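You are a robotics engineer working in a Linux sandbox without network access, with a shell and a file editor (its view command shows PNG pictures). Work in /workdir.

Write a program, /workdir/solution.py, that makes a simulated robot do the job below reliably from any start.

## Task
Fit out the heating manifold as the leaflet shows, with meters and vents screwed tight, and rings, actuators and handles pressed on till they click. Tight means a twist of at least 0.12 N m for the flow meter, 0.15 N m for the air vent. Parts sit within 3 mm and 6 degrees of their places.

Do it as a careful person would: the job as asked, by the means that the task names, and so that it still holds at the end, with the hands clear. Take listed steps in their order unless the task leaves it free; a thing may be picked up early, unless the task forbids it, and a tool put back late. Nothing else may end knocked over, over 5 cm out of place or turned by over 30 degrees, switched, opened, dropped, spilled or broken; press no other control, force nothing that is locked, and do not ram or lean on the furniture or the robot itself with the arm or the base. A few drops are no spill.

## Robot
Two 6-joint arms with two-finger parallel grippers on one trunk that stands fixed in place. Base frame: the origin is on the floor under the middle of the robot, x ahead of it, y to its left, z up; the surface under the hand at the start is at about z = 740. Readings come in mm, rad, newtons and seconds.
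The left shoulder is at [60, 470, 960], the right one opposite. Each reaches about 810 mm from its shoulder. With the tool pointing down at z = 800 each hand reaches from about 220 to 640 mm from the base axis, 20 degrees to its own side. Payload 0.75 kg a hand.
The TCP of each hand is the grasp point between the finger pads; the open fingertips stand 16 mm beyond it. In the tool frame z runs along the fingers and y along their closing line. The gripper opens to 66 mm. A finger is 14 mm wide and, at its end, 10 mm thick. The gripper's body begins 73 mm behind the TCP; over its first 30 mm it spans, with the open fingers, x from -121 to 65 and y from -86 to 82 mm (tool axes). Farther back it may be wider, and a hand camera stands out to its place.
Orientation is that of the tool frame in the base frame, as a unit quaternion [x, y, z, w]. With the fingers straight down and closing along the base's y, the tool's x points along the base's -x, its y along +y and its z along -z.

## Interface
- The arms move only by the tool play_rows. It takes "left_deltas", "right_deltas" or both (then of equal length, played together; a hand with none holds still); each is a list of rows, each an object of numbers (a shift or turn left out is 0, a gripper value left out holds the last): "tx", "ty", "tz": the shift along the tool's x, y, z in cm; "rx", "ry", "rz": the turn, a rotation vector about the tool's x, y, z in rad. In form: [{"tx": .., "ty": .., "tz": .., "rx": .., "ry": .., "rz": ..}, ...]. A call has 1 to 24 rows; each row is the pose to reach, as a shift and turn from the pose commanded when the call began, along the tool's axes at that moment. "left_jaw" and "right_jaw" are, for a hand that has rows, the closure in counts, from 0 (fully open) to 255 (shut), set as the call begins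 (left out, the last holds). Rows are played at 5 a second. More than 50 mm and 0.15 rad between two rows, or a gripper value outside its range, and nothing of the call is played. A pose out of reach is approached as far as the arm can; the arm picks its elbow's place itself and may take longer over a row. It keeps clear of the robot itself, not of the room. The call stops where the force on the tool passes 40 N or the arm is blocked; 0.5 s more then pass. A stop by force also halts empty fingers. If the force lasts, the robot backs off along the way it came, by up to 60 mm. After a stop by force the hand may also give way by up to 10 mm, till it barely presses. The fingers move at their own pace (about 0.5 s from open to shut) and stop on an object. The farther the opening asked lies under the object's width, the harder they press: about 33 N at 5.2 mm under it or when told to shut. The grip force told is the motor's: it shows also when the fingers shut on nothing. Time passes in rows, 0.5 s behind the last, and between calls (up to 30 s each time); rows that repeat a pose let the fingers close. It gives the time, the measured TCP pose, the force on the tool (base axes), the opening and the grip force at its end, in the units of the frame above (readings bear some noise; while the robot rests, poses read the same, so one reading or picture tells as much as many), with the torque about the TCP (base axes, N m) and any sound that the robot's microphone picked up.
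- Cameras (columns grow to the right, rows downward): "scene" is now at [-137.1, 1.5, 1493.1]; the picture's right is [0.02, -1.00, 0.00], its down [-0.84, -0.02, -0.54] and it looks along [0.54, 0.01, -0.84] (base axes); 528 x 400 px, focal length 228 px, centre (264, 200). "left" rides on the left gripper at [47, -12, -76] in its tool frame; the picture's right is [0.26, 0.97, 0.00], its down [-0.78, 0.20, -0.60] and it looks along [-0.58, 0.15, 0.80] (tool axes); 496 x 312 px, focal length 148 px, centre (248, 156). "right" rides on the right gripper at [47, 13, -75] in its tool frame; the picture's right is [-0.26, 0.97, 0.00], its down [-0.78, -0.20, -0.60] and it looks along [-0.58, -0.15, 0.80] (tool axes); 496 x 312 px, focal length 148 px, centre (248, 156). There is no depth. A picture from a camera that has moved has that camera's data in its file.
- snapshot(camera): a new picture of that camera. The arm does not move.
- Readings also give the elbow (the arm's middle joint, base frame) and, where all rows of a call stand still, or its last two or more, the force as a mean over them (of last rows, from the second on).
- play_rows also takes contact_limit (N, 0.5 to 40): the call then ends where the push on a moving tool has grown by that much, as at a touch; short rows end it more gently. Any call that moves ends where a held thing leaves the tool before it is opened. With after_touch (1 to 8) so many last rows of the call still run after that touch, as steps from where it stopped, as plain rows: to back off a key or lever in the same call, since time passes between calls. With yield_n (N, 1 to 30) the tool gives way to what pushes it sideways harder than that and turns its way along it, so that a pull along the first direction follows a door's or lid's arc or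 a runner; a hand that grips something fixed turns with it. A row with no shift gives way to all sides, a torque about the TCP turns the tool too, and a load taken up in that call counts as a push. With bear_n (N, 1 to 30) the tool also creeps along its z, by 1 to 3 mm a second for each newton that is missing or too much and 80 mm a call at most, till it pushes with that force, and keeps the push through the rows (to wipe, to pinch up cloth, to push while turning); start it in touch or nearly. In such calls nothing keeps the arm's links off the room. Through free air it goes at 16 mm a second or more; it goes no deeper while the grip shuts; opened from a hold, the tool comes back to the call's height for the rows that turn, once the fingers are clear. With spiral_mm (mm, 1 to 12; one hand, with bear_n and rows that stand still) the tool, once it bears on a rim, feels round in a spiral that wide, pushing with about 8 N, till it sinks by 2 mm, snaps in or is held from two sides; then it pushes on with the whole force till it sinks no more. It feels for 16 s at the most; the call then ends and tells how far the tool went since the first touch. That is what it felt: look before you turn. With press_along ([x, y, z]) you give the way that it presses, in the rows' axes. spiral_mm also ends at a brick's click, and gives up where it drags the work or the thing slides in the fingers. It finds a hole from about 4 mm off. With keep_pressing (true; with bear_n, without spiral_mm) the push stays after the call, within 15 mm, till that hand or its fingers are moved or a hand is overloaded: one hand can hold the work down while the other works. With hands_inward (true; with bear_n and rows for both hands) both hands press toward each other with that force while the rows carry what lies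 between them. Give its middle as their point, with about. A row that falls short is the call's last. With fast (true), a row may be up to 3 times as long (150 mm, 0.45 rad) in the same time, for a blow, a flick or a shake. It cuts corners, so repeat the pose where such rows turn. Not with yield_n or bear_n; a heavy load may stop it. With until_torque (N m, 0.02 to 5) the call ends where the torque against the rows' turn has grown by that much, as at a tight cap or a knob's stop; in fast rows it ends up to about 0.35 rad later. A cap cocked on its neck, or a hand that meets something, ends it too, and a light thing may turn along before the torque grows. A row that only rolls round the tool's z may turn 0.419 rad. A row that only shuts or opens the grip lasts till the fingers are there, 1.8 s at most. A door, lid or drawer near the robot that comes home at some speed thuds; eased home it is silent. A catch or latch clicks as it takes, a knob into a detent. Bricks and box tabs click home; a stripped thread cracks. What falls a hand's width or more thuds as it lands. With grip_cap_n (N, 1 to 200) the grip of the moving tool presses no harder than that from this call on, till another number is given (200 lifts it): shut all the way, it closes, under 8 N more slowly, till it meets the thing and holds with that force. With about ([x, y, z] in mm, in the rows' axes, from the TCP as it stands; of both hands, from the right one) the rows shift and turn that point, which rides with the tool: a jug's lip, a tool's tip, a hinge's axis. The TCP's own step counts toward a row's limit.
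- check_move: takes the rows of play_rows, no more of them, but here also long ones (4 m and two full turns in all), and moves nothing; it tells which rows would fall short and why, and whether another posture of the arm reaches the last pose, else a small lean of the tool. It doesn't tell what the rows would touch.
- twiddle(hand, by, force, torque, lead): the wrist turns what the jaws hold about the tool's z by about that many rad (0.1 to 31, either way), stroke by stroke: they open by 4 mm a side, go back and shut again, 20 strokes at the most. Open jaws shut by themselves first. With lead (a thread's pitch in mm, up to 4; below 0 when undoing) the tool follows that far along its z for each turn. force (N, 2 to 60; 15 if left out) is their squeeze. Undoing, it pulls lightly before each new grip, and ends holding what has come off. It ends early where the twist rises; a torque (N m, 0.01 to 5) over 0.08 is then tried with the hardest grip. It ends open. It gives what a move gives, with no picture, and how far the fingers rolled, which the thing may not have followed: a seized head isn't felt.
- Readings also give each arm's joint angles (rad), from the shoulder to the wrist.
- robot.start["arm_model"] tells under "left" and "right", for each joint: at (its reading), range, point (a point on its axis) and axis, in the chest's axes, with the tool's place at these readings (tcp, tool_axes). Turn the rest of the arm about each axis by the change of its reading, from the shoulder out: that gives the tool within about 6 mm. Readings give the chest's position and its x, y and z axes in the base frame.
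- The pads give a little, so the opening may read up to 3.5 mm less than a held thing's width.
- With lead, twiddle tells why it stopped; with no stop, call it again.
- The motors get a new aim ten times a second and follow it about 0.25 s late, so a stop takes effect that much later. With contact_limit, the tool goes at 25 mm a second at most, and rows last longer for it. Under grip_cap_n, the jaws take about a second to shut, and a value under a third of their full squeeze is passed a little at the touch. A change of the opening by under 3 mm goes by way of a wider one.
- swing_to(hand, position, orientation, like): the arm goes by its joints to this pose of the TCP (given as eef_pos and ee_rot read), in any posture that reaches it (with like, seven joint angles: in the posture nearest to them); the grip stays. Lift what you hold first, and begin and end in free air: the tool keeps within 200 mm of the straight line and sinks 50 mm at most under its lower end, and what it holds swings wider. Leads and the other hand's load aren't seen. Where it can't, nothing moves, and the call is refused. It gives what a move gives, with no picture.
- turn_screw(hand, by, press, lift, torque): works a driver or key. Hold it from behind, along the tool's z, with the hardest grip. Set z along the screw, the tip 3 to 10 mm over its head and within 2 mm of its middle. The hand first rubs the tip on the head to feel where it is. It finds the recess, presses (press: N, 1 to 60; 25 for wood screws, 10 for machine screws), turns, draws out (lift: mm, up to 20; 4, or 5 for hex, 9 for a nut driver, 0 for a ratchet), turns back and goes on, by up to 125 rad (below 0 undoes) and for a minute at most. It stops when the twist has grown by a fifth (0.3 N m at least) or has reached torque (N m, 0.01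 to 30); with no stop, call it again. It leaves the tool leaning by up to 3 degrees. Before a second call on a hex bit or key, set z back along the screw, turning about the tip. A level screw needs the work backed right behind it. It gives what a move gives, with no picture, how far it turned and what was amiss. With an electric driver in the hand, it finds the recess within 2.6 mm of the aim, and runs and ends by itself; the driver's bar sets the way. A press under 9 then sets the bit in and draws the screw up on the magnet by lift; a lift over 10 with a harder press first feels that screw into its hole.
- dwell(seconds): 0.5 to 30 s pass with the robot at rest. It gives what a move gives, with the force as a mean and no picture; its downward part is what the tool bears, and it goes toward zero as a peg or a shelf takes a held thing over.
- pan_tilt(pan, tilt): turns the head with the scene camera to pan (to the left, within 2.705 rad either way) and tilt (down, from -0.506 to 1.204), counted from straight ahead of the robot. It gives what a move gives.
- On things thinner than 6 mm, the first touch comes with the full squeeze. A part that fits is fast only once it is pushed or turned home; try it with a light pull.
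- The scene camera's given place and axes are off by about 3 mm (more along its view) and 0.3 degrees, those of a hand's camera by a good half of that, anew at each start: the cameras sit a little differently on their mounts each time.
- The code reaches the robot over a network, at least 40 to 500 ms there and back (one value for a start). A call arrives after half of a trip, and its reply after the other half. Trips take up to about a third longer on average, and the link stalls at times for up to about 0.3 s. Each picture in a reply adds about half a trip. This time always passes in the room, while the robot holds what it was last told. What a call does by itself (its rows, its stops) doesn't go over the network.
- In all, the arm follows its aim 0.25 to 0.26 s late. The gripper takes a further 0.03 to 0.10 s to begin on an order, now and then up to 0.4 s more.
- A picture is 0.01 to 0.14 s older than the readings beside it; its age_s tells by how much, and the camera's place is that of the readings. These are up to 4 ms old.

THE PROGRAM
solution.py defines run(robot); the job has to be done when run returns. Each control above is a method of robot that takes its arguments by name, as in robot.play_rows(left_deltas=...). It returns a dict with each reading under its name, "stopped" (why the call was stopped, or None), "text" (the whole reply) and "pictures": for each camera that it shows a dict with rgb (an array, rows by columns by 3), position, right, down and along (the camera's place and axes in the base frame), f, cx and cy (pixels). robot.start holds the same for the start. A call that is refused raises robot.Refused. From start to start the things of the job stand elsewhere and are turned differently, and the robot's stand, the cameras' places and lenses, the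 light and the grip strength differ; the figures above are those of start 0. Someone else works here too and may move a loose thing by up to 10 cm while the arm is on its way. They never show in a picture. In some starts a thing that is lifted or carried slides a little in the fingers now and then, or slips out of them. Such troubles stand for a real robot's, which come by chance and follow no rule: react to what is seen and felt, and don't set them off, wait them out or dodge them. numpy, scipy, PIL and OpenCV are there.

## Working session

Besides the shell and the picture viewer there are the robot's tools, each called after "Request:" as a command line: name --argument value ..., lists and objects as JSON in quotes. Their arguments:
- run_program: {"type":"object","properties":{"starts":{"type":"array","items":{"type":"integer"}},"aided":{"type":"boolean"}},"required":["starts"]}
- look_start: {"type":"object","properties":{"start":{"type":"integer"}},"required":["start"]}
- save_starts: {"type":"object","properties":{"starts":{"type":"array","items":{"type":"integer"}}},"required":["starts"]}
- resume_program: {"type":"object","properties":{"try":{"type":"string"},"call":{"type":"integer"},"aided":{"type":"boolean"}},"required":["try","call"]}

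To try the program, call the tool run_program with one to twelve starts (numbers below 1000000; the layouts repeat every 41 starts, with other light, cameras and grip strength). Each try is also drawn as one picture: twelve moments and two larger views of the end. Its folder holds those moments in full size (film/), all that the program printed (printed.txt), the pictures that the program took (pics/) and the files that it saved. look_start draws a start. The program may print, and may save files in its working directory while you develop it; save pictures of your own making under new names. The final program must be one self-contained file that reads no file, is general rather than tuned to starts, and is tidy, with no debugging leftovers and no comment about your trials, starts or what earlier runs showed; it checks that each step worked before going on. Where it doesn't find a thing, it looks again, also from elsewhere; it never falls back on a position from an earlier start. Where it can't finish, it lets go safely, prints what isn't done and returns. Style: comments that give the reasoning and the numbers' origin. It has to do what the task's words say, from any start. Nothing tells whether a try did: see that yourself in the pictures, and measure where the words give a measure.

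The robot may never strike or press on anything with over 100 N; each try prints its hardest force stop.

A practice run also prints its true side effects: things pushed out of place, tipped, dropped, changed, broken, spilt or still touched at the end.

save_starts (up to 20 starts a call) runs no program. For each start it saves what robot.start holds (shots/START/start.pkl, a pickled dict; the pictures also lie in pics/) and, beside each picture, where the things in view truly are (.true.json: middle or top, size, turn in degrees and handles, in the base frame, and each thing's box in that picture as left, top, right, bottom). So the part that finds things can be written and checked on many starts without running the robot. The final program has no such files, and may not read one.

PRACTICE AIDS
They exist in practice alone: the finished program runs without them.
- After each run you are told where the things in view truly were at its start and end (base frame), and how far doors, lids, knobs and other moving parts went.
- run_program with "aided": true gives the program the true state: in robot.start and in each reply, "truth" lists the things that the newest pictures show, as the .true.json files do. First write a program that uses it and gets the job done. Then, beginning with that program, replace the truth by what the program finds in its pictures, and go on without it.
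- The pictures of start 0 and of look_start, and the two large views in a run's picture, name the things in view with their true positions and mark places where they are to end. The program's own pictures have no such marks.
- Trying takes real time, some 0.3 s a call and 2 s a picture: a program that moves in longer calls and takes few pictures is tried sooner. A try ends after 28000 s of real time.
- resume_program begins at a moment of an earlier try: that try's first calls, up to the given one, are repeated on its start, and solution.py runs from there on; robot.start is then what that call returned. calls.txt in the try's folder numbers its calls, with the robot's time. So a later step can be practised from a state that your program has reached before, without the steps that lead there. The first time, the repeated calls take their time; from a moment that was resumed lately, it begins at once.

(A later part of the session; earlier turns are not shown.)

```bash
cd /workdir; cat ml/fine.py ml/det.py ml/net.py; du -sh ml/set; ls ml/set | tr '\n' ' '; ls ml
```

```text
"""the net that corrects a guessed pose"""
from common import *
ZOOM=np.array([.76,1.6,1.5,.88,.8,1.15,1.02,1.02,1.25,1.3,1.5,1.5,1.0,1.0,1.3,.6,.7]); N=64; NK=17
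SPEC=((4,32,48,2,9),(2,56,64,2,9),(2,48,96,1,9),(4,144,192,2,1),(1,14,0,0,1)); NCOND=NK*3+4
CW=np.array([1.3,1,1.3,.9,1.2,1.4,1.,1.,1.3,.5,.9,1.,1.2,.5,.07,.04,.4])
def cross(a,b): return a[:,[1,2,0]]*b[:,[2,0,1]]-a[:,[2,0,1]]*b[:,[1,2,0]]
def dot(a,b): return (a*b).sum(1,keepdims=True)
def rot(a,r): t=np.sqrt(dot(r,r))+1e-9; k=r/t; return a*np.cos(t)+cross(k,a)*np.sin(t)+k*dot(k,a)*(1-np.cos(t))
def canon(k,eye,c,a,w,flip):
    """chart axes (n,3,3 columns), distance and condition"""
    z=unit(c-eye); rg=norm(c-eye); hd=((k==6)|(k==7))[:,None]
    a=np.where((k==1)[:,None]&(dot(a,z)>0),-a,a); y=np.where(hd,cross(z,w),-(a-z*dot(a,z))); y=unit(y+1e-6*cross(z,np.array([[.3,.5,.8]]))); y=np.where(dot(y,a)>0,-y,y); x=cross(y,z)*flip[:,None]
    w=np.where(dot(w,x)<0,-w,w); A=np.stack([x,y,z],2); la=np.einsum('ni,nij->nj',a,A); lw=np.einsum('ni,nij->nj',w,A)*hd
    cond=np.zeros((len(k),NCOND),F32); i=np.arange(len(k)); cond[i,k]=1; cond[i,NK+k]=la[:,1]; cond[i,2*NK+k]=la[:,2]; cond[:,-4]=la[:,0]; cond[:,-3]=lw[:,0]; cond[:,-2]=lw[:,2]; cond[:,-1]=100/rg-.6
    return A,rg*ZOOM[k],cond,la,lw
def weights(rows,rg):
    k=rows[:,0].astype(int); return CW[k]*(rows[:,10]>.35)*(rg<450)*np.where(rg>300,.25,1)*np.where((rg<125)&(k<9),3.5,1)*np.where(rows[:,11]>1.5,rows[:,11],1)*((k>8)|(rows[:,4]==rows[:,4])|(rows[:,7]==rows[:,7]))
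def samples(r,rgb,rng,n,aug=True,level=None):
    rows=r['rows'].astype(float); eye=r['camera'][:3,3]; d=rows[:,1:4]-eye; RG=norm(d); w=weights(rows,RG)
    if w.sum()==0: return []
    n=min(n,int(w.sum()*1.2)+2); i=rng.choice(len(w),n,p=w/w.sum()); k=rows[i,0].astype(int); c=rows[i,1:4]; a=rows[i,4:7]; l=rows[i,7:10]; rg=RG[i]; z=unit(d[i]); hd=(k==6)|(k==7)
    a=np.where((k==1)[:,None],l,a); a=np.where(((k>8)&(k<16))[:,None],EZ,a); a=np.where(((k==12)|(k==13))[:,None],r.get('bar',-EY),a); w=np.where(hd[:,None],l,EX)
    u=rng.random(n) if level is None else np.full(n,level); lv=(u>.5).astype(int)+(u>.82); land=(k>8)&(k<16)
    e=rng.normal(size=(n,3))*(np.array([1.1,2.6,4.5])[lv]/np.minimum(ZOOM[k],1.2))[:,None]; c0=eye+unit(c+e-eye)*(rg*np.exp(rng.normal(size=n)*np.array([.02,.05,.09])[lv]))[:,None]
    t=rng.normal(size=(n,3))*np.where(land,.03,np.array([.055,.17,.42])[lv])[:,None]; wild=(u>.93)&~land&(k<16); t[wild]=unit(t[wild])*rng.uniform(.5,3.14,(wild.sum(),1)); t=np.where((wild&hd)[:,None],w*rng.uniform(-3.14,3.14,(n,1))+.25*t/3,t); a0,w0=rot(a,t),rot(w,t)
    seen=np.ones(n); neg=np.flatnonzero(rng.random(n)<(.16 if level is None else 0))
    for j in neg:
        m=rng.random(); k[j]=kk=rng.integers(NK) if m<.8 else k[j]
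        if m>.4: zz=unit(np.r_[(rng.uniform([0,0],[496,312])-[247.5,155.5])/r['f'],1])@r['camera'][:3,:3].T if m<.8 else unit(z[j]+rng.normal(size=3)*22/rg[j]); c0[j]=eye+zz*(np.clip((eye[2]-rng.uniform(750,860))/max(-zz[2],.3),80,450) if m<.8 and m>.45 else rng.uniform(75,110) if m<.45 else rg[j])
        same=(rows[:,0]==kk)&(rows[:,10]>.05); zz=unit(c0[j]-eye); bad=same.any() and (norm(d[same]-(d[same]@zz)[:,None]*zz)<14/min(ZOOM[kk],1)).any()
        b=c0[j]-r['board']; seen[j]=-1 if bad or (kk>14 and not -520<b[1]<400) else 0; a0[j]=EZ if rng.random()<.5 or 8<kk<16 else unit(rng.normal(size=3)); w0[j]=unit(np.cross(a0[j],rng.normal(size=3)))
    A,dist,cond,la,lw=canon(k,eye,c0,a0,w0,rng.choice([-1,1],n)); loc=lambda v:np.einsum('ni,nij->nj',v,A); l=loc(z); ta,tw=loc(a),loc(w)
    ta=np.where((k==1)[:,None]&(dot(ta,la)<0),-ta,ta); tw=np.where(dot(tw,lw)<0,-tw,tw); T=np.zeros((n,13),F32); T[:,0]=seen; T[:,1:3]=2*dist[:,None]*l[:,:2]/np.maximum(1+l[:,2:],.01)/4; T[:,3]=np.log(rg/norm(c0-eye))*12; T[:,4:7]=(ta-la)*4; T[:,7:10]=(tw-lw)*4*hd[:,None]
    T[:,10]=k; T[:,11]=np.where(k>8,2,rows[i,11]!=float(F32(1.001))); T[:,12]=rg
    return [(colour(chart_image(rgb,r['camera'],r['f'],A[j],dist[j],N),rng,aug),cond[j],T[j]) for j in range(n) if seen[j]>=0]
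# outputs: 0 seen, 1:3 shift (4 px), 3 log range (1/12), 4:7 axis (1/4), 7:10 wing (1/4), 10:14 log spreads (shift, range, axis across, axis along)
GROUPS=((slice(1,3),.06,1.),(slice(3,4),.04,.8),(slice(4,6),.03,.8),(slice(6,7),.04,.6))
def loss(o,T,S):
    o=o.reshape(len(T),-1); g=np.zeros_like(o); seen=T[:,0]; p=1/(1+np.exp(-np.clip(o[:,0],-20,20))); g[:,0]=(p-seen)*np.where(seen>0,1,3)*3; k=T[:,10]; part=((k<9)|(k==16))*seen; e=o[:,:10]-T[:,:10]; E=[]
    S['fn']+=((p<.5)*seen).sum(); S['fp']+=((p>.5)*(1-seen)).sum(); S['pos']+=seen.sum(); S['neg']+=(1-seen).sum()+1e-9
    for j,(sl,fl,w) in enumerate(GROUPS):
        m=(seen if j<2 else part)*np.where(k>13,.4,1); d=np.sqrt((e[:,sl]**2).sum(1)+(fl*.5)**2); sg=np.exp(np.clip(o[:,10+j]-1.5,-6,2)); wt=m*w/(sg+fl)**.7; g[:,sl]=e[:,sl]*(wt/d)[:,None]; g[:,10+j]=m*np.clip(1-d/sg,-3,1)*.35; E.append(d)
        if j==2: d=np.sqrt((e[:,7:10]**2).sum(1)+.0004); g[:,7:10]=e[:,7:10]*(wt*((k==6)|(k==7))/d)[:,None]
    S.setdefault('E',[]).append(np.c_[T[:,10:13],E[0]*4/ZOOM[k.astype(int)],E[1]/12*100,E[2]/4*57,E[3]/4*57][seen>0])
    return g.reshape(len(T),1,1,-1)
def fmt(S):
    E=np.vstack(S['E']); o='fn %.3f fp %.3f'%(S['fn']/S['pos'],S['fp']/S['neg'])
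    for tag,m in(('R',E[:,1]==1),('S',(E[:,1]==0)&(E[:,2]>125)),('H',(E[:,1]<2)&(E[:,2]<125)),('M',(E[:,1]==2)&(E[:,0]<14))): o+=' |%s %.2f %.1f%%'%(tag,*np.median(E[m,3:5],0))+(' %.1f %.1f'%tuple(np.median(E[m,5:],0)) if tag!='M' else '')
    return o
def batch(b): return (np.stack([c[j] for c in b]) for j in range(3))
if __name__=='__main__':
    A=args(batch=64,every=1000); R,Rv=sets(A.val); pw=np.array([A.runw if r['at'][0][0]=='R' else 1. for r in R]); pw/=pw.sum(); rng=np.random.default_rng(0); val=[]
    for r in [Rv[i] for i in rng.integers(len(Rv),size=400)]: val+=[(np.round((c[0]+1.8)*255/4).astype('u1'),*c[1:]) for c in samples(r,load(r),rng,5,False,.6)]
    def make_step(rng):
        buf=[]; order=[]
        def one(P,G,S):
            for _ in range(A.batch//16):
                while len(buf)<500:
                    if not order: order.extend(rng.choice(len(R),2000,p=pw))
                    r=R[order.pop()]; buf.extend(samples(r,load(r),rng,12))
                b=[]
                for j in rng.integers(480,size=16): buf[j],buf[-1]=buf[-1],buf[j]; b.append(buf.pop())
                x,c,T=batch(b); keep=[]; net.backward(P,keep,c,loss(net.forward(P,x,c,keep),T,S),G)
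        return one
    def report(P,S):
        Sv=defaultdict(float); Sv['neg']=1
        for j in range(0,len(val),16): x,c,T=batch(val[j:j+16]); loss(net.forward(P,colour(x,0,False),c),T,Sv)
        return fmt(S)+'  VAL '+fmt(Sv)[18:]
    print(len(R),'pictures'); fit(A,pickle.load(open(A.init,'rb')) if A.init else net.init(SPEC,NCOND,rng),make_step,report)
"""the net that proposes things; weights tied under quarter turns"""
from common import *
NC,NO=17,9; SPEC=((4,32,32,2,9),(2,64,64,4,9),(1,96,192,1,1),(1,NC*NO,0,0,1))
CW=np.array([1.2,1,1.5,.8,1.2,1.3,1.3,1.3,1.2,.45,.9,1.1,1.1,.5,.15,.2,.6])
def crop(r,rgb,rng,n,aug=True):
    rows=r['rows']; cam=r['camera']; eye=cam[:3,3]; d=rows[:,1:4]-eye; rg=norm(d); d=d/rg[:,None]; k=rows[:,0].astype(int); vis=rows[:,10]
    w=CW[k]*(vis>.4)*(rg<480)*np.where(rg<125,.15,1)*np.where((rows[:,11]==1)&(k<9),1.5,1)*np.where(rows[:,11]>1.5,rows[:,11],1)
    if rng.random()<.2 or w.sum()==0:
        z=unit(np.r_[(rng.uniform([0,0],[496,312])-[247.5,155.5])/r['f'],1])@cam[:3,:3].T; dist=np.clip((eye[2]-rng.uniform(750,820))/max(-z[2],.45),90,480); jit=0
    else:
        i=rng.choice(len(w),p=w/w.sum()); z=d[i]; dist=rg[i]*np.exp(rng.uniform(-.36,.3)+(rng.uniform(0,.22) if 8<k[i]<14 else 0)); jit=n*.25
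    x=unit(np.cross(z,rng.normal(size=3))); y=np.cross(z,x); z=unit(z+(x*rng.uniform(-1,1)+y*rng.uniform(-1,1))*jit/dist); x=unit(x-z*(x@z)); axes=np.c_[x,np.cross(z,x)*rng.choice([-1,1]),z]
    x=colour(chart_image(rgb,cam,r['f'],axes,dist,n),rng,aug)
    l=d@axes; p=l[:,:2]/np.maximum(1+l[:,2:],1e-3); px=2*dist*p+(n-1)/2; sc=dist*(1+(p*p).sum(1))/rg; m=n//8
    T=np.zeros((m,m,NC),F32); W=np.ones((m,m,NC),F32); regs=[]; cx=np.arange(m)*8+3.5; b=eye+z*dist-r['board']
    if not(-520<b[1]<330): W[...,16]=0
    if b[1]>420: W[...,15]=0
    if r.get('partial'): W*=.1
    use=np.flatnonzero((np.abs(px-(n-1)/2)<n/2+12).all(1)&(vis>.06)&(sc>.4)&(sc<2.3)); pos=[]
    for i in use:
        dx,dy=px[i,0]-cx,px[i,1]-cx; dd=np.hypot(dx[None],dy[:,None]); edge=n/2-np.abs(px[i]-(n-1)/2).max(); good=vis[i]>.4 and .62<sc[i]<1.75 and rg[i]<520 and edge>3
        W[...,k[i]][dd<(11 if good else 16)]=0
        if good: pos.append((i,dx,dy,dd,edge))
    for i,dx,dy,dd,edge in pos:
        T[...,k[i]][dd<6.5]=1; W[...,k[i]][dd<6.5]=1; iy,ix=np.nonzero(dd<10.5); t=np.full((len(ix),NO),np.nan,F32); t[:,1]=dx[ix]/8; t[:,2]=dy[iy]/8; t[:,3]=np.log(sc[i])*5
        def local(a): a=a@axes; return a-(l[i]+EZ)*(a@(l[i]+EZ))/(1+l[i,2])+2*EZ*(a@l[i])
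        if rows[i,4]==rows[i,4]: t[:,4:7]=local(rows[i,4:7])
        if rows[i,7]==rows[i,7]:
            a=local(rows[i,7:10])
            if k[i]==1: t[:,4:7]=a*-np.sign(a[2])
            else: t[:,7:]=a[0]**2-a[1]**2,2*a[0]*a[1]
        ww=np.where(dd[iy,ix]<6.5,1,.35); regs.append((iy,ix,k[i],t,ww/ww.sum()*(.3 if k[i] in(14,15) else 1)*np.clip(edge/24,.2,1)*min(vis[i]+.2,1),rows[i,11]!=F32(1.001)))
    return x,T,W,regs
LW=np.array([0,1.2,1.2,.7,2.5,2.5,2.5,1.6,1.6],F32)
def loss(out,batch,S):
    shape=out.shape; out=out.reshape(*shape[:3],NC,NO); g=np.zeros_like(out); T=np.stack([b[1] for b in batch]); W=np.stack([b[2] for b in batch]); p=1/(1+np.exp(-np.clip(out[...,0],-25,25))); e=p-T
    g[...,0]=W*e*np.where(T>0,1.,np.abs(e)*.9+.1)*1.5; S['heat']+=float((W*e*e).sum()); S['n']+=len(batch); S['fp']+=float(((p>.3)*(W>0)*(T==0)).sum())
    R=[(np.full(len(r[0]),j),r[0],r[1],np.full(len(r[0]),r[2]),r[3],r[4],np.full(len(r[0]),r[5]),np.full(len(r[0]),p[j,r[0],r[1],r[2]].max())) for j,b in enumerate(batch) for r in b[3] if len(r[0])]
    if R:
        j,iy,ix,k,t,w,real,top=(np.concatenate(c) for c in zip(*R)); o=out[j,iy,ix,k]; e=np.nan_to_num(o-t); err=np.hypot(e[:,1],e[:,2])*8; gr=np.zeros_like(e)
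        for sl,delta in((slice(1,3),.06),(slice(3,4),.06),(slice(4,7),.04),(slice(7,9),.05)): gr[:,sl]=e[:,sl]/np.sqrt((e[:,sl]**2).sum(1,keepdims=True)+delta**2)
        np.add.at(g,(j,iy,ix,k),gr*LW*w[:,None].astype(F32))
        for tag,m in(('R',real&(k<9)),('S',~real),('M',(k>8)&(k<14))):
            S[tag+'w']+=w[m].sum(); S[tag+'miss']+=(w*(top<.3))[m].sum()*100; S[tag+'off']+=(w*err)[m].sum(); S[tag+'sc']+=(w*np.abs(e[:,3])*20)[m].sum(); S[tag+'ax']+=(w*norm(e[:,4:7])*57)[m].sum()
    return g.reshape(shape)
def stream(R,pw,rng,n,per):
    buf=[]
    while True:
        for i in rng.choice(len(R),512,p=pw):
            rgb=load(R[i]); buf+=[crop(R[i],rgb,rng,n) for _ in range(per)]
            while len(buf)>(200 if n==96 else 30): j=rng.integers(len(buf)); buf[j],buf[-1]=buf[-1],buf[j]; yield buf.pop()
def fmt(S): return 'heat %.3f fp %.3f '%(S['heat']/S['n'],S['fp']/S['n'])+' '.join('|%s %.1f%% %.2f %.1f %.1f'%(t,*(S[t+k]/max(S[t+'w'],1e-9) for k in('miss','off','sc','ax'))) for t in 'RSM')
def sides(P):
    c=3; out=[]
    for l in P: out.append(int(round(np.sqrt(len(l[0])/c)))); c=l[-1].shape[1] if len(l)==3 else l[0].shape[1]
    return out
def quarter(w,f,first,k):
    """the weights (f*f*cin, cout) for the copy turned by k quarters"""
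    w=np.rot90(w.reshape(f,f,-1,w.shape[-1]),k); return (w if first else np.roll(w,k*w.shape[2]//4,2)).reshape(-1,w.shape[-1])
def make_tie(P):
    fs=sides(P); n=len(P)
    def tie(i,j,g):
        if i==n-1: return g
        q=g.shape[1]//4
        if j==1: return np.tile(g.reshape(len(g),4,q).mean(1),4)
        f=fs[i] if j==0 else 1; b=sum(quarter(g[:,k*q:(k+1)*q],f,i==0,-k) for k in range(4))*F32(.25)
        return np.hstack([quarter(b,f,i==0,k) for k in range(4)])
    return tie
if __name__=='__main__':
    A=args(batch=12,every=1000); R,Rv=sets(A.val); pw=np.array([A.runw if r['at'][0][0]=='R' else 1. for r in R]); pw/=pw.sum(); rng=np.random.default_rng(0); val=[]
    for r in [Rv[i] for i in rng.integers(len(Rv),size=500)]: c=crop(r,load(r),rng,96,False); val.append((np.round((c[0]+1.8)*255/4).astype('u1'),*c[1:]))
    if A.init: P0=pickle.load(open(A.init,'rb')); tie=make_tie(P0)
    else:
        P0=net.init(SPEC,1,rng); tie=make_tie(P0); P0=[[tie(i,j,p)*F32(2) for j,p in enumerate(l)] for i,l in enumerate(P0)]; P0[-1][1][0,::NO]=-5
    def make_step(rng):
        small,big=stream(R,pw,rng,96,5),stream(R,pw,rng,160,2)
        def one(P,G,S):
            for src,cnt in [(small,4)]*(A.batch//6)+[(big,1)]*(A.batch//12):
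                b=[next(src) for _ in range(cnt)]; keep=[]; c=np.ones((cnt,1),F32); out=net.forward(P,np.stack([c[0] for c in b]),c,keep); net.backward(P,keep,c,loss(out,b,S),G)
        return one
    def report(P,S):
        Sv=defaultdict(float)
        for j in range(0,len(val),4): loss(net.forward(P,colour(np.stack([c[0] for c in val[j:j+4]]),0,False),np.ones((4,1),F32)),val[j:j+4],Sv)
        return fmt(S)+'  VAL '+fmt(Sv)
    print(len(R),'pictures'); fit(A,P0,make_step,report,tie)
import numpy as np
from numpy.lib.stride_tricks import as_strided
F32=np.float32
# a net is a list of layers [first, bias, second]; second None: fold f x f cells and mix
def init(spec,ncond,rng):
    P=[]; c=3
    for f,w,h,n,k in spec:
        P.append([rng.normal(0,1/np.sqrt(c*f*f),(c*f*f,w)),np.zeros((ncond,w))]); c=w
        for _ in range(n): P.append([rng.normal(0,np.sqrt(1.5/(k*w)),(k*w,h)),np.zeros((ncond,h)),rng.normal(0,.4/np.sqrt(h),(h,w))])
    P[-1][0]*=0
    return [[p.astype(F32) for p in l] for l in P]
def s2d(x,f): n,h,w,c=x.shape; return x.reshape(n,h//f,f,w//f,f*c).transpose(0,1,3,2,4).reshape(n,h//f,w//f,f*f*c)
def d2s(x,f): n,h,w,c=x.shape; return x.reshape(n,h,w,f,c//f).transpose(0,1,3,2,4).reshape(n,h*f,w*f,c//f//f)
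def cols(x):
    n,h,w,c=x.shape; p=np.zeros((n,h+2,w+2,c),F32); p[:,1:-1,1:-1]=x; s=p.strides
    return as_strided(p,(n,h,w,3,3*c),(s[0],s[1],s[2],s[1],4)).reshape(n*h*w,9*c)
def forward(P,x,cond,keep=None):
    for l in P:
        n=len(x); f=int(round(np.sqrt(len(l[0])/x.shape[3])))
        if len(l)==2: x=s2d(x,f)
        m=cols(x) if len(l)==3 and f==3 else x.reshape(-1,x.shape[3]); a=(m@l[0]).reshape(*x.shape[:3],-1); a+=(cond@l[1])[:,None,None]
        if len(l)==3: np.maximum(a,0,out=a)
        if keep is not None: keep.append((x,a,f))
        x=a if len(l)==2 else x+(a.reshape(-1,a.shape[3])@l[2]).reshape(x.shape)
    return x
def backward(P,keep,cond,g,G):
    for i in range(len(P)-1,-1,-1):
        l=P[i]; x,a,f=keep.pop(); n=len(x); w=x.shape[3]; h=a.shape[3]; xf=x.reshape(-1,w); g=g.reshape(len(xf),-1)
        if len(l)==3: af=a.reshape(-1,h); G[i][2]+=af.T@g; d=g@l[2].T; d*=af>0
        else: d=g
        G[i][1]+=cond.T@(np.ones(len(d)//n,F32)@d.reshape(n,-1,h))
        if len(l)==3 and f==3:
            c=cols(d.reshape(a.shape)); G[i][0]+=(xf.T@c).reshape(w,9,h)[:,::-1].transpose(1,0,2).reshape(9*w,h); g+=c@l[0].reshape(9,w,h)[::-1].transpose(0,2,1).reshape(9*h,w)
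        else:
            G[i][0]+=xf.T@d
            if len(l)==3: g+=d@l[0].T
            elif i: g=d2s((d@l[0].T).reshape(x.shape),f)
1.3G	ml/set
S100.bin S100.pkl S101.bin S101.pkl S102.bin S102.pkl S103.bin S103.pkl S104.bin S104.pkl S105.bin S105.pkl S106.bin S106.pkl S107.bin S107.pkl S108.bin S108.pkl S109.bin S109.pkl S110.bin S110.pkl S111.bin S111.pkl S112.bin S112.pkl S113.bin S113.pkl S114.bin S114.pkl S115.bin S115.pkl S116.bin S116.pkl S117.bin S117.pkl S118.bin S118.pkl S119.bin S119.pkl S120.bin S120.pkl S121.bin S121.pkl S122.bin S122.pkl S123.bin S123.pkl S124.bin S124.pkl S125.bin S125.pkl D.pkl
F.pkl
chain.sh
common.py
d1.log
d1.pkl
det.py
diag.py
f1.log
f1.pkl
fine.py
g1.log
g2.log
gen.py
masks.pkl
net.py
prof.py
real.py
render.py
set
show.py
t1.log
train_old.py
w1.pkl
```

```bash
cd /workdir; cat src/d_kit.py src/e_net.py
```

```text
from c_calib import *  # DEV

# ---------------------------------------------------------------- the kit's shapes
#
# All sizes were measured in the hand cameras' pictures. A solid is the 32 corners of a prism.

def post(radius, low, high, at=(0.0, 0.0)):
    """An upright cylinder."""
    rim = radius * heading(np.arange(16) * np.pi / 8) + [*at, 0]
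    return np.vstack([rim + low * EZ, rim + high * EZ])


def block(xs, ys, zs):
    """A box between two x, two y and two z."""
    return np.tile([[x, y, z] for x in xs for y in ys for z in zs], (4, 1)).astype(float)


class Kind:
    """A kind of loose part. Its frame sits at its middle, z from foot to top, y along a handle's wings.

    stack: its sections as (radius, from, to), measured from the foot; for a handle, half its
    thickness and half its span take the radius' place.
    holds: heights above the foot at which the fingers may take it, the best first.
    rests: tilts (degrees) at which it stays on a table, each with how little use that is for fitting it.
    """

    def __init__(self, index, name, stack, holds, rests):
        self.index, self.name, self.holds, self.rests = index, name, holds, rests
        self.winged = len(stack[0]) == 4
        self.length = max(section[-1] for section in stack)
        self.stack = np.array(stack, float)
        self.stack[:, -2:] -= self.length / 2
        self.solids = np.array([block((-s[0], s[0]), (-s[1], s[1]), s[2:]) if self.winged else post(*s)
                                for s in self.stack])
        self.points = np.unique(self.solids.reshape(-1, 3), axis=0)
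        self.radius = norm(self.points[:, :2]).max()
        steps = 2 if self.winged else 36
        self.symmetries = pose(np.zeros(3), turn(np.arange(steps)[:, None] * 2 * np.pi / steps * EZ))

    def lowest(self, rotation):
        """How far its lowest point lies under its middle."""
        return -(rotation[..., 2, :] @ self.points.T).min(-1)

    def contains(self, points, margin):
        """Which points, given in its frame, lie in it or within a margin of it."""
        x, y, z = np.asarray(points).T
        return np.any([(np.maximum(abs(x) - s[0], abs(y) - s[1]) if self.winged else np.hypot(x, y) - s[0]) < margin
                       for s in self.stack] & (z > self.stack[:, -2:-1] - margin) & (z < self.stack[:, -1:] + margin), 0)


HANDLE_STACK = [(6.5, 7.5, 0, 17), (4, 26, 7, 21)]
METER = Kind(0, "flow meter", [(9.5, 0, 13.5), (13, 13.5, 21), (9.75, 21, 36), (7, 36, 72)], (48, 56, 66, 30, 17, 3), {0: 0, 95: 2})
RING = Kind(1, "lock ring", [(14.5, 0, 13)], (6.5, 9), {0: 0})
INSERT = Kind(2, "valve insert", [(9.3, 0, 13.5), (11.4, 13.5, 23), (5, 23, 31)], (17, 20), {0: 0, 81: 2})
ACTUATOR = Kind(3, "actuator", [(19.5, 0, 52.5)], (36, 24), {0: 0, 90: 2, 180: 4})
VENT = Kind(4, "air vent", [(7.75, 0, 12.5), (11, 12.5, 21), (15.2, 21, 59), (4.25, 59, 67)], (40, 52, 27), {0: 0.3, 87: 2})
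THERMOMETER = Kind(5, "thermometer", [(4.25, 0, 21.5), (19, 21.5, 34)], (27, 30, 9), {0: 0.8, 56: 0.8, 90: 2, 180: 4})
BLUE_HANDLE = Kind(6, "blue handle", HANDLE_STACK, (12, 8, 16), {0: 0, 90: 2, 180: 4})
RED_HANDLE = Kind(7, "red handle", HANDLE_STACK, (12, 8, 16), {0: 0, 90: 2, 180: 4})
CAP = Kind(8, "inlet cap", [(19, 0, 20)], (10, 13), {0: 0, 90: 0.5, 180: 4})
KINDS = [METER, RING, INSERT, ACTUATOR, VENT, THERMOMETER, BLUE_HANDLE, RED_HANDLE, CAP]

# What else the nets know, numbered on from the kinds: the tops of the manifold's ports, wells and
# stems, its two ends, the board's sleeves, small packs, and a foot corner of a standing leaflet.
PORT, WELL, STEM, INLET, PLUG, SLEEVE, PACK, CORNER = range(9, 17)
CLASSES = 17

# The manifold's frame lies on the table under the middle ports. x runs along the bars, away from
# the inlets; the blue bar lies at y = -48 and z = 60, the red one at y = 48 and z = 80.
BLUE_BAR, RED_BAR = BARS = np.array([[0, -48.0, 60], [0, 48.0, 80]])
LOOPS = (50, 0, -50)

# Each bar's features as (class, place along the bar, top above its axis, radius).
BAR_FEATURES = ([(PORT, x, 34, 14.5) for x in LOOPS] + [(PORT, 100, 34, 12), (WELL, -100, 42, 9),
                (STEM, -153, 41, 4), (INLET, -194, 0, 0), (PLUG, 127, 0, 0)])
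MANIFOLD_MARKS = [(mark, bar + [x, 0, top]) for bar in BARS for mark, x, top, _ in BAR_FEATURES]
MANIFOLD_SOLIDS = np.array(
    [post(radius, 0, bar[2] + top, (x, bar[1])) for bar in BARS for _, x, top, radius in BAR_FEATURES if radius]
    + [post(9, 0, bar[2] + 32, (-153, bar[1])) for bar in BARS]
    + [block(xs, bar[1] + np.array([-r, r]), (0, bar[2] + r)) for bar in BARS
       for xs, r in (((-194, -177), 16.5), ((-177, 130), 21))]
    + [block((x - 14, x + 14), (-96, 96), (0, 7)) for x in (-85, 85)])

# The kit's board has its frame on the table under its middle. Sleeves as (x, y, radius, top).
BOARD_HALF = np.array([132.5, 170.0])
BOARD_HEIGHT = 14.0
SLEEVES = ([(x, y, 13.5, 30) for x in (36, -32) for y in (134, 76.5, 19)]
           + [(104, y, 12, 30) for y in (-76, -139.5)] + [(36, y, 8.5, 37) for y in (-55, -129)])
BOARD_MARKS = [(SLEEVE, pose([x, y, top])) for x, y, _, top in SLEEVES]
BOARD_SOLIDS = np.array([block(*np.outer(BOARD_HALF, [-1, 1]), (0, BOARD_HEIGHT))]
                        + [post(radius, 0, top, (x, y)) for x, y, radius, top in SLEEVES])

# A leaflet is a tent card, 420 wide, 193 deep and 265 high: here a stair that encloses it, with x
# along its foot from a corner and y toward its back.
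LEAFLET_SOLIDS = np.array([block((-5, 425), (96.5 * z / 265 - 14, 200), (0, z + 8)) for z in np.linspace(20, 265, 13)])


class Seat:
    """A part's place on the manifold.

    middle: where the part's middle ends up. entry: the length over which it slides in a close fit.
    guide: the length before that over which it passes loosely over something.
    thread: the last part of the entry, which is covered by screwing. torque: what counts as tight.
    """

    def __init__(self, kind, bar, along, height, entry, guide=0.0, clicks=False, thread=0.0, torque=0.0):
        self.kind, self.entry, self.guide = kind, entry, guide
        self.clicks, self.thread, self.torque = clicks, thread, torque
        self.name = "%s on the %s bar at %d" % (kind.name, "red" if bar[1] > 0 else "blue", along)
        self.middle = bar + [along, 0, height]
        # Caps point out of the inlets; the others stand upright, handles in line with their bar.
        self.local = pose(self.middle, turn(-np.pi / 2 * EY if kind is CAP else np.pi / 2 * EZ))
        self.filled = False      # a part sits here
        self.done = False        # ... and is known to be home, clicked in or screwed tight
        self.turned = 0.0        # how far it has been screwed in


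def leaflet_steps():
    """The seats in the leaflet's order."""
    return ([Seat(METER, RED_BAR, x, 56, 14, thread=5, torque=0.12) for x in LOOPS]
            + [Seat(RING, RED_BAR, x, 48, 14.5, guide=36, clicks=True) for x in LOOPS]
            + [Seat(INSERT, BLUE_BAR, x, 36, 13.5) for x in LOOPS]
            + [Seat(ACTUATOR, BLUE_BAR, x, 52, 9, guide=17, clicks=True) for x in LOOPS]
            + [Seat(VENT, bar, 100, 54, 13.5, thread=4, torque=0.15) for bar in BARS[::-1]]
            + [Seat(THERMOMETER, bar, -100, 38, 21) for bar in BARS[::-1]]
            + [Seat(kind, bar, -153, 41, 10.5, clicks=True) for kind, bar in zip((BLUE_HANDLE, RED_HANDLE), BARS)]
            + [Seat(CAP, bar, -187.5, 0, 16.5) for bar in BARS[::-1]])
from d_kit import *  # DEV

# ---------------------------------------------------------------- finding things in a picture
#
# Two small convolutional nets, trained on pictures of the kit, do the seeing: the finder proposes
# where things are, and the refiner corrects a guessed pose from a cut-out around it.

class Net:
    """A layer (weights, biases) folds square cells into one; (weights, biases, weights) is a residual block."""

    def __init__(self, layers):
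        self.layers = layers

    def __call__(self, pictures, conditions):
        x = pictures.astype(np.float32) * np.float32(4 / 255) - np.float32(1.8)
        for weights, biases, *back in self.layers:
            count, rows, columns, depth = x.shape
            side = round((len(weights) / depth) ** 0.5)
            if back:
                padded = np.pad(x, ((0, 0), (side // 2,) * 2, (side // 2,) * 2, (0, 0)))
                cells = np.lib.stride_tricks.sliding_window_view(padded, (side, side), (1, 2)).transpose(0, 1, 2, 4, 5, 3)
            else:
                cells = x.reshape(count, rows // side, side, columns // side, side, depth).swapaxes(2, 3)
            y = (cells.reshape(-1, len(weights)) @ weights).reshape(*cells.shape[:3], -1)
            y += (conditions.astype(np.float32) @ biases)[:, None, None]
            x = x + (np.maximum(y, 0).reshape(-1, y.shape[3]) @ back[0]).reshape(x.shape) if back else y
        return x


def chart_rays(points, distance):
    """Rays (in the chart's axes) through points of a stereographic chart, given in pixels from its middle.

    This projection keeps shapes, so a part looks alike anywhere in the wide picture; things at
    the given distance get one pixel a millimetre.
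    """
    p = points / (2 * distance)
    stretch = 1 + p[..., :1] ** 2 + p[..., 1:] ** 2
    return np.concatenate([2 * p, 2 - stretch], -1) / stretch


def chart(view, axes, distance, points):
    """The picture redrawn at these points of a chart about the ray axes[:, 2]."""
    rays = chart_rays(points, np.float32(distance)) @ (axes.T @ view.camera[:3, :3]).astype(np.float32)
    source = rays[..., :2] / np.maximum(rays[..., 2:], 0.05) * np.float32(view.f) + view.centre.astype(np.float32)
    return cv2.remap(view.rgb, source, None, cv2.INTER_LINEAR)


def pixel_grid(corner, size):
    return np.dstack(np.meshgrid(*(np.arange(n, dtype=np.float32) + np.float32(c) for c, n in zip(corner, size))))


def is_winged(mark):
    return (mark == BLUE_HANDLE.index) | (mark == RED_HANDLE.index)


class Sighting:
    """A pose of a thing of class mark. weight and axis_weight are the inverse covariances of middle and axis."""

    def __init__(self, mark, middle, axis=EZ, wing=EY, spread=10.0, axis_spread=1.0):
        self.mark, self.middle, self.axis, self.wing = mark, middle, axis, wing
        self.weight, self.axis_weight = np.eye(3) / spread ** 2, np.eye(3) / axis_spread ** 2
        self.evidence = -3.0     # the finder's log odds for it
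        self.seen = 0.0          # how sure the refiner is that the thing is there
        self.blur = 0.0          # how unsure it is of the pose, for choosing between two readings


class Eyes:
    # Pixels a millimetre in the refiner's cut-out, so that each class about fills it.
    ZOOM = np.array([0.76, 1.6, 1.5, 0.88, 0.8, 1.15, 1.02, 1.02, 1.25, 1.3, 1.5, 1.5, 1.0, 1.0, 1.3, 0.6, 0.7])
    CUT_OUT = pixel_grid((-31.5, -31.5), (64, 64))
    CONE = 55 * DEG      # the finder looks this far from straight down

    def __init__(self):
        self.finder, self.refiner = map(Net, unpack_nets())

    def propose(self, view):
        """Rough poses of whatever the picture shows."""
        axes, distance = np.diag([1.0, -1.0, -1.0]), 1.1 * (view.eye[2] - TABLE_Z - 35)
        rays = view.rays(pixel_grid((0, 0), np.array(view.rgb.shape[1::-1]) // 8 + 1) * 8).reshape(-1, 3) @ axes
        rays = rays[rays[:, 2] > np.cos(self.CONE)]
        if len(rays) < 100:
            return []
        points = 2 * distance * rays[:, :2] / (1 + rays[:, 2:])
        points = pixel_grid(points.min(0), (np.ptp(points, axis=0) // 8 + 2) * 8)
        out = self.finder(chart(view, axes, distance, points)[None], np.ones((1, 1)))[0]
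        # For each cell of 8 x 8 pixels and each class: evidence, shift, scale, axis, doubled wing angle.
        out = out.reshape(*out.shape[:2], CLASSES, 9)
        evidence = np.ascontiguousarray(out[..., 0])
        found = []
        for row, column, mark in np.argwhere((evidence > -1.5) & (evidence == cv2.dilate(evidence, np.ones((3, 3))))):
            o = out[row, column, mark].astype(float)
            ray = chart_rays(points[8 * row, 8 * column] + 3.5 + 8 * o[1:3], distance)
            local, half = axes @ swing(EZ, ray), np.arctan2(o[8], o[7]) / 2
            wing, sight = local @ heading(half), axes @ ray
            found.append(Sighting(mark, view.eye + sight * distance * 2 / (1 + ray[2]) * np.exp(-o[3] / 5),
                                  unit(local @ o[4:7]), unit(wing - sight * wing[2] / sight[2])))
            found[-1].evidence = o[0]
        return found

    def refine(self, view, guesses, rounds=2):
        """Corrected sightings, one for each guess."""
        for _ in range(rounds):
            guesses = [better for first in range(0, len(guesses), 8) for better in self.correct(view, guesses[first:first + 8])]
        return guesses

    def correct(self, view, guesses):
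        """One round. Each cut-out is turned so that the guessed axis points up, and is also read mirrored."""
        pictures, conditions, charts = [], [], []
        for guess in guesses:
            ray, distance, mark = unit(guess.middle - view.eye), norm(guess.middle - view.eye), guess.mark
            axis = -guess.axis if mark == RING.index and guess.axis @ ray > 0 else guess.axis
            down = unit((np.cross(ray, guess.wing) if is_winged(mark) else ray * (axis @ ray) - axis) + 1e-6 * square_to(ray))
            down = -down if down @ axis > 0 else down
            axes = np.column_stack([np.cross(down, ray), down, ray])
            picture = chart(view, axes, distance * self.ZOOM[mark], self.CUT_OUT)
            a, w = axis @ axes, guess.wing @ axes * is_winged(mark)
            w = -w if w[0] < 0 else w
            for mirror in (1, -1):
                condition = np.zeros(3 * CLASSES + 4)
                condition[mark:3 * CLASSES:CLASSES] = 1, a[1], a[2]
                condition[-4:] = mirror * a[0], w[0], mirror * w[2], 100 / distance - 0.6
                pictures.append(picture[:, ::mirror])
                conditions.append(condition)
            charts.append((axes, distance, a, w))
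        out = self.refiner(np.array(pictures), np.array(conditions)).reshape(len(guesses), 2, -1).astype(float)
        # Outputs: evidence, shift (in 4 pixels), log range (in 1/12), change of axis and of wing
        # (in 1/4), and the log spreads of shift, range, axis across the ray and axis along it.
        out[:, 1, [1, 4, 8, 9]] *= -1
        better = []
        for guess, (axes, distance, a, w), o in zip(guesses, charts, out.mean(1)):
            zoom, mark = self.ZOOM[guess.mark], guess.mark
            distance_now = distance * np.exp(np.clip(o[3] / 12, -0.3, 0.3))
            s = Sighting(mark, view.eye + axes @ chart_rays(4 * o[1:3], distance * zoom) * distance_now, guess.axis)
            if not PORT <= mark <= PACK:
                s.axis = unit(axes @ (a + o[4:7] / 4))
            if is_winged(mark):
                s.wing = unit(axes @ (w + o[7:10] / 4))
            # The calibration leaves 0.3 mm and 0.15 degrees, on top of what the net expects of itself.
            spread = np.exp(np.clip(o[10:] - 1.5, -5, 2))
            across = np.hypot(3 * spread[0] / zoom, 0.3 + 0.0025 * distance)
            s.weight = axes / np.array([across, across, distance * np.hypot(spread[1] / 9, 0.012)]) ** 2 @ axes.T
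            s.axis_weight = axes / np.hypot(spread[[2, 2, 3]] / 4, 0.02) ** 2 @ axes.T
            s.evidence, s.seen, s.blur = guess.evidence, 1 / (1 + np.exp(-np.clip(o[0], -20, 20))), o[10:].sum()
            better.append(s)
        return better


def unpack_nets():  # DEV
    import pickle, os  # DEV
    return [pickle.load(open('/workdir/ml/' + n, 'rb')) for n in os.environ.get('NETS', 'D.pkl,F.pkl').split(',')]  # DEV
```

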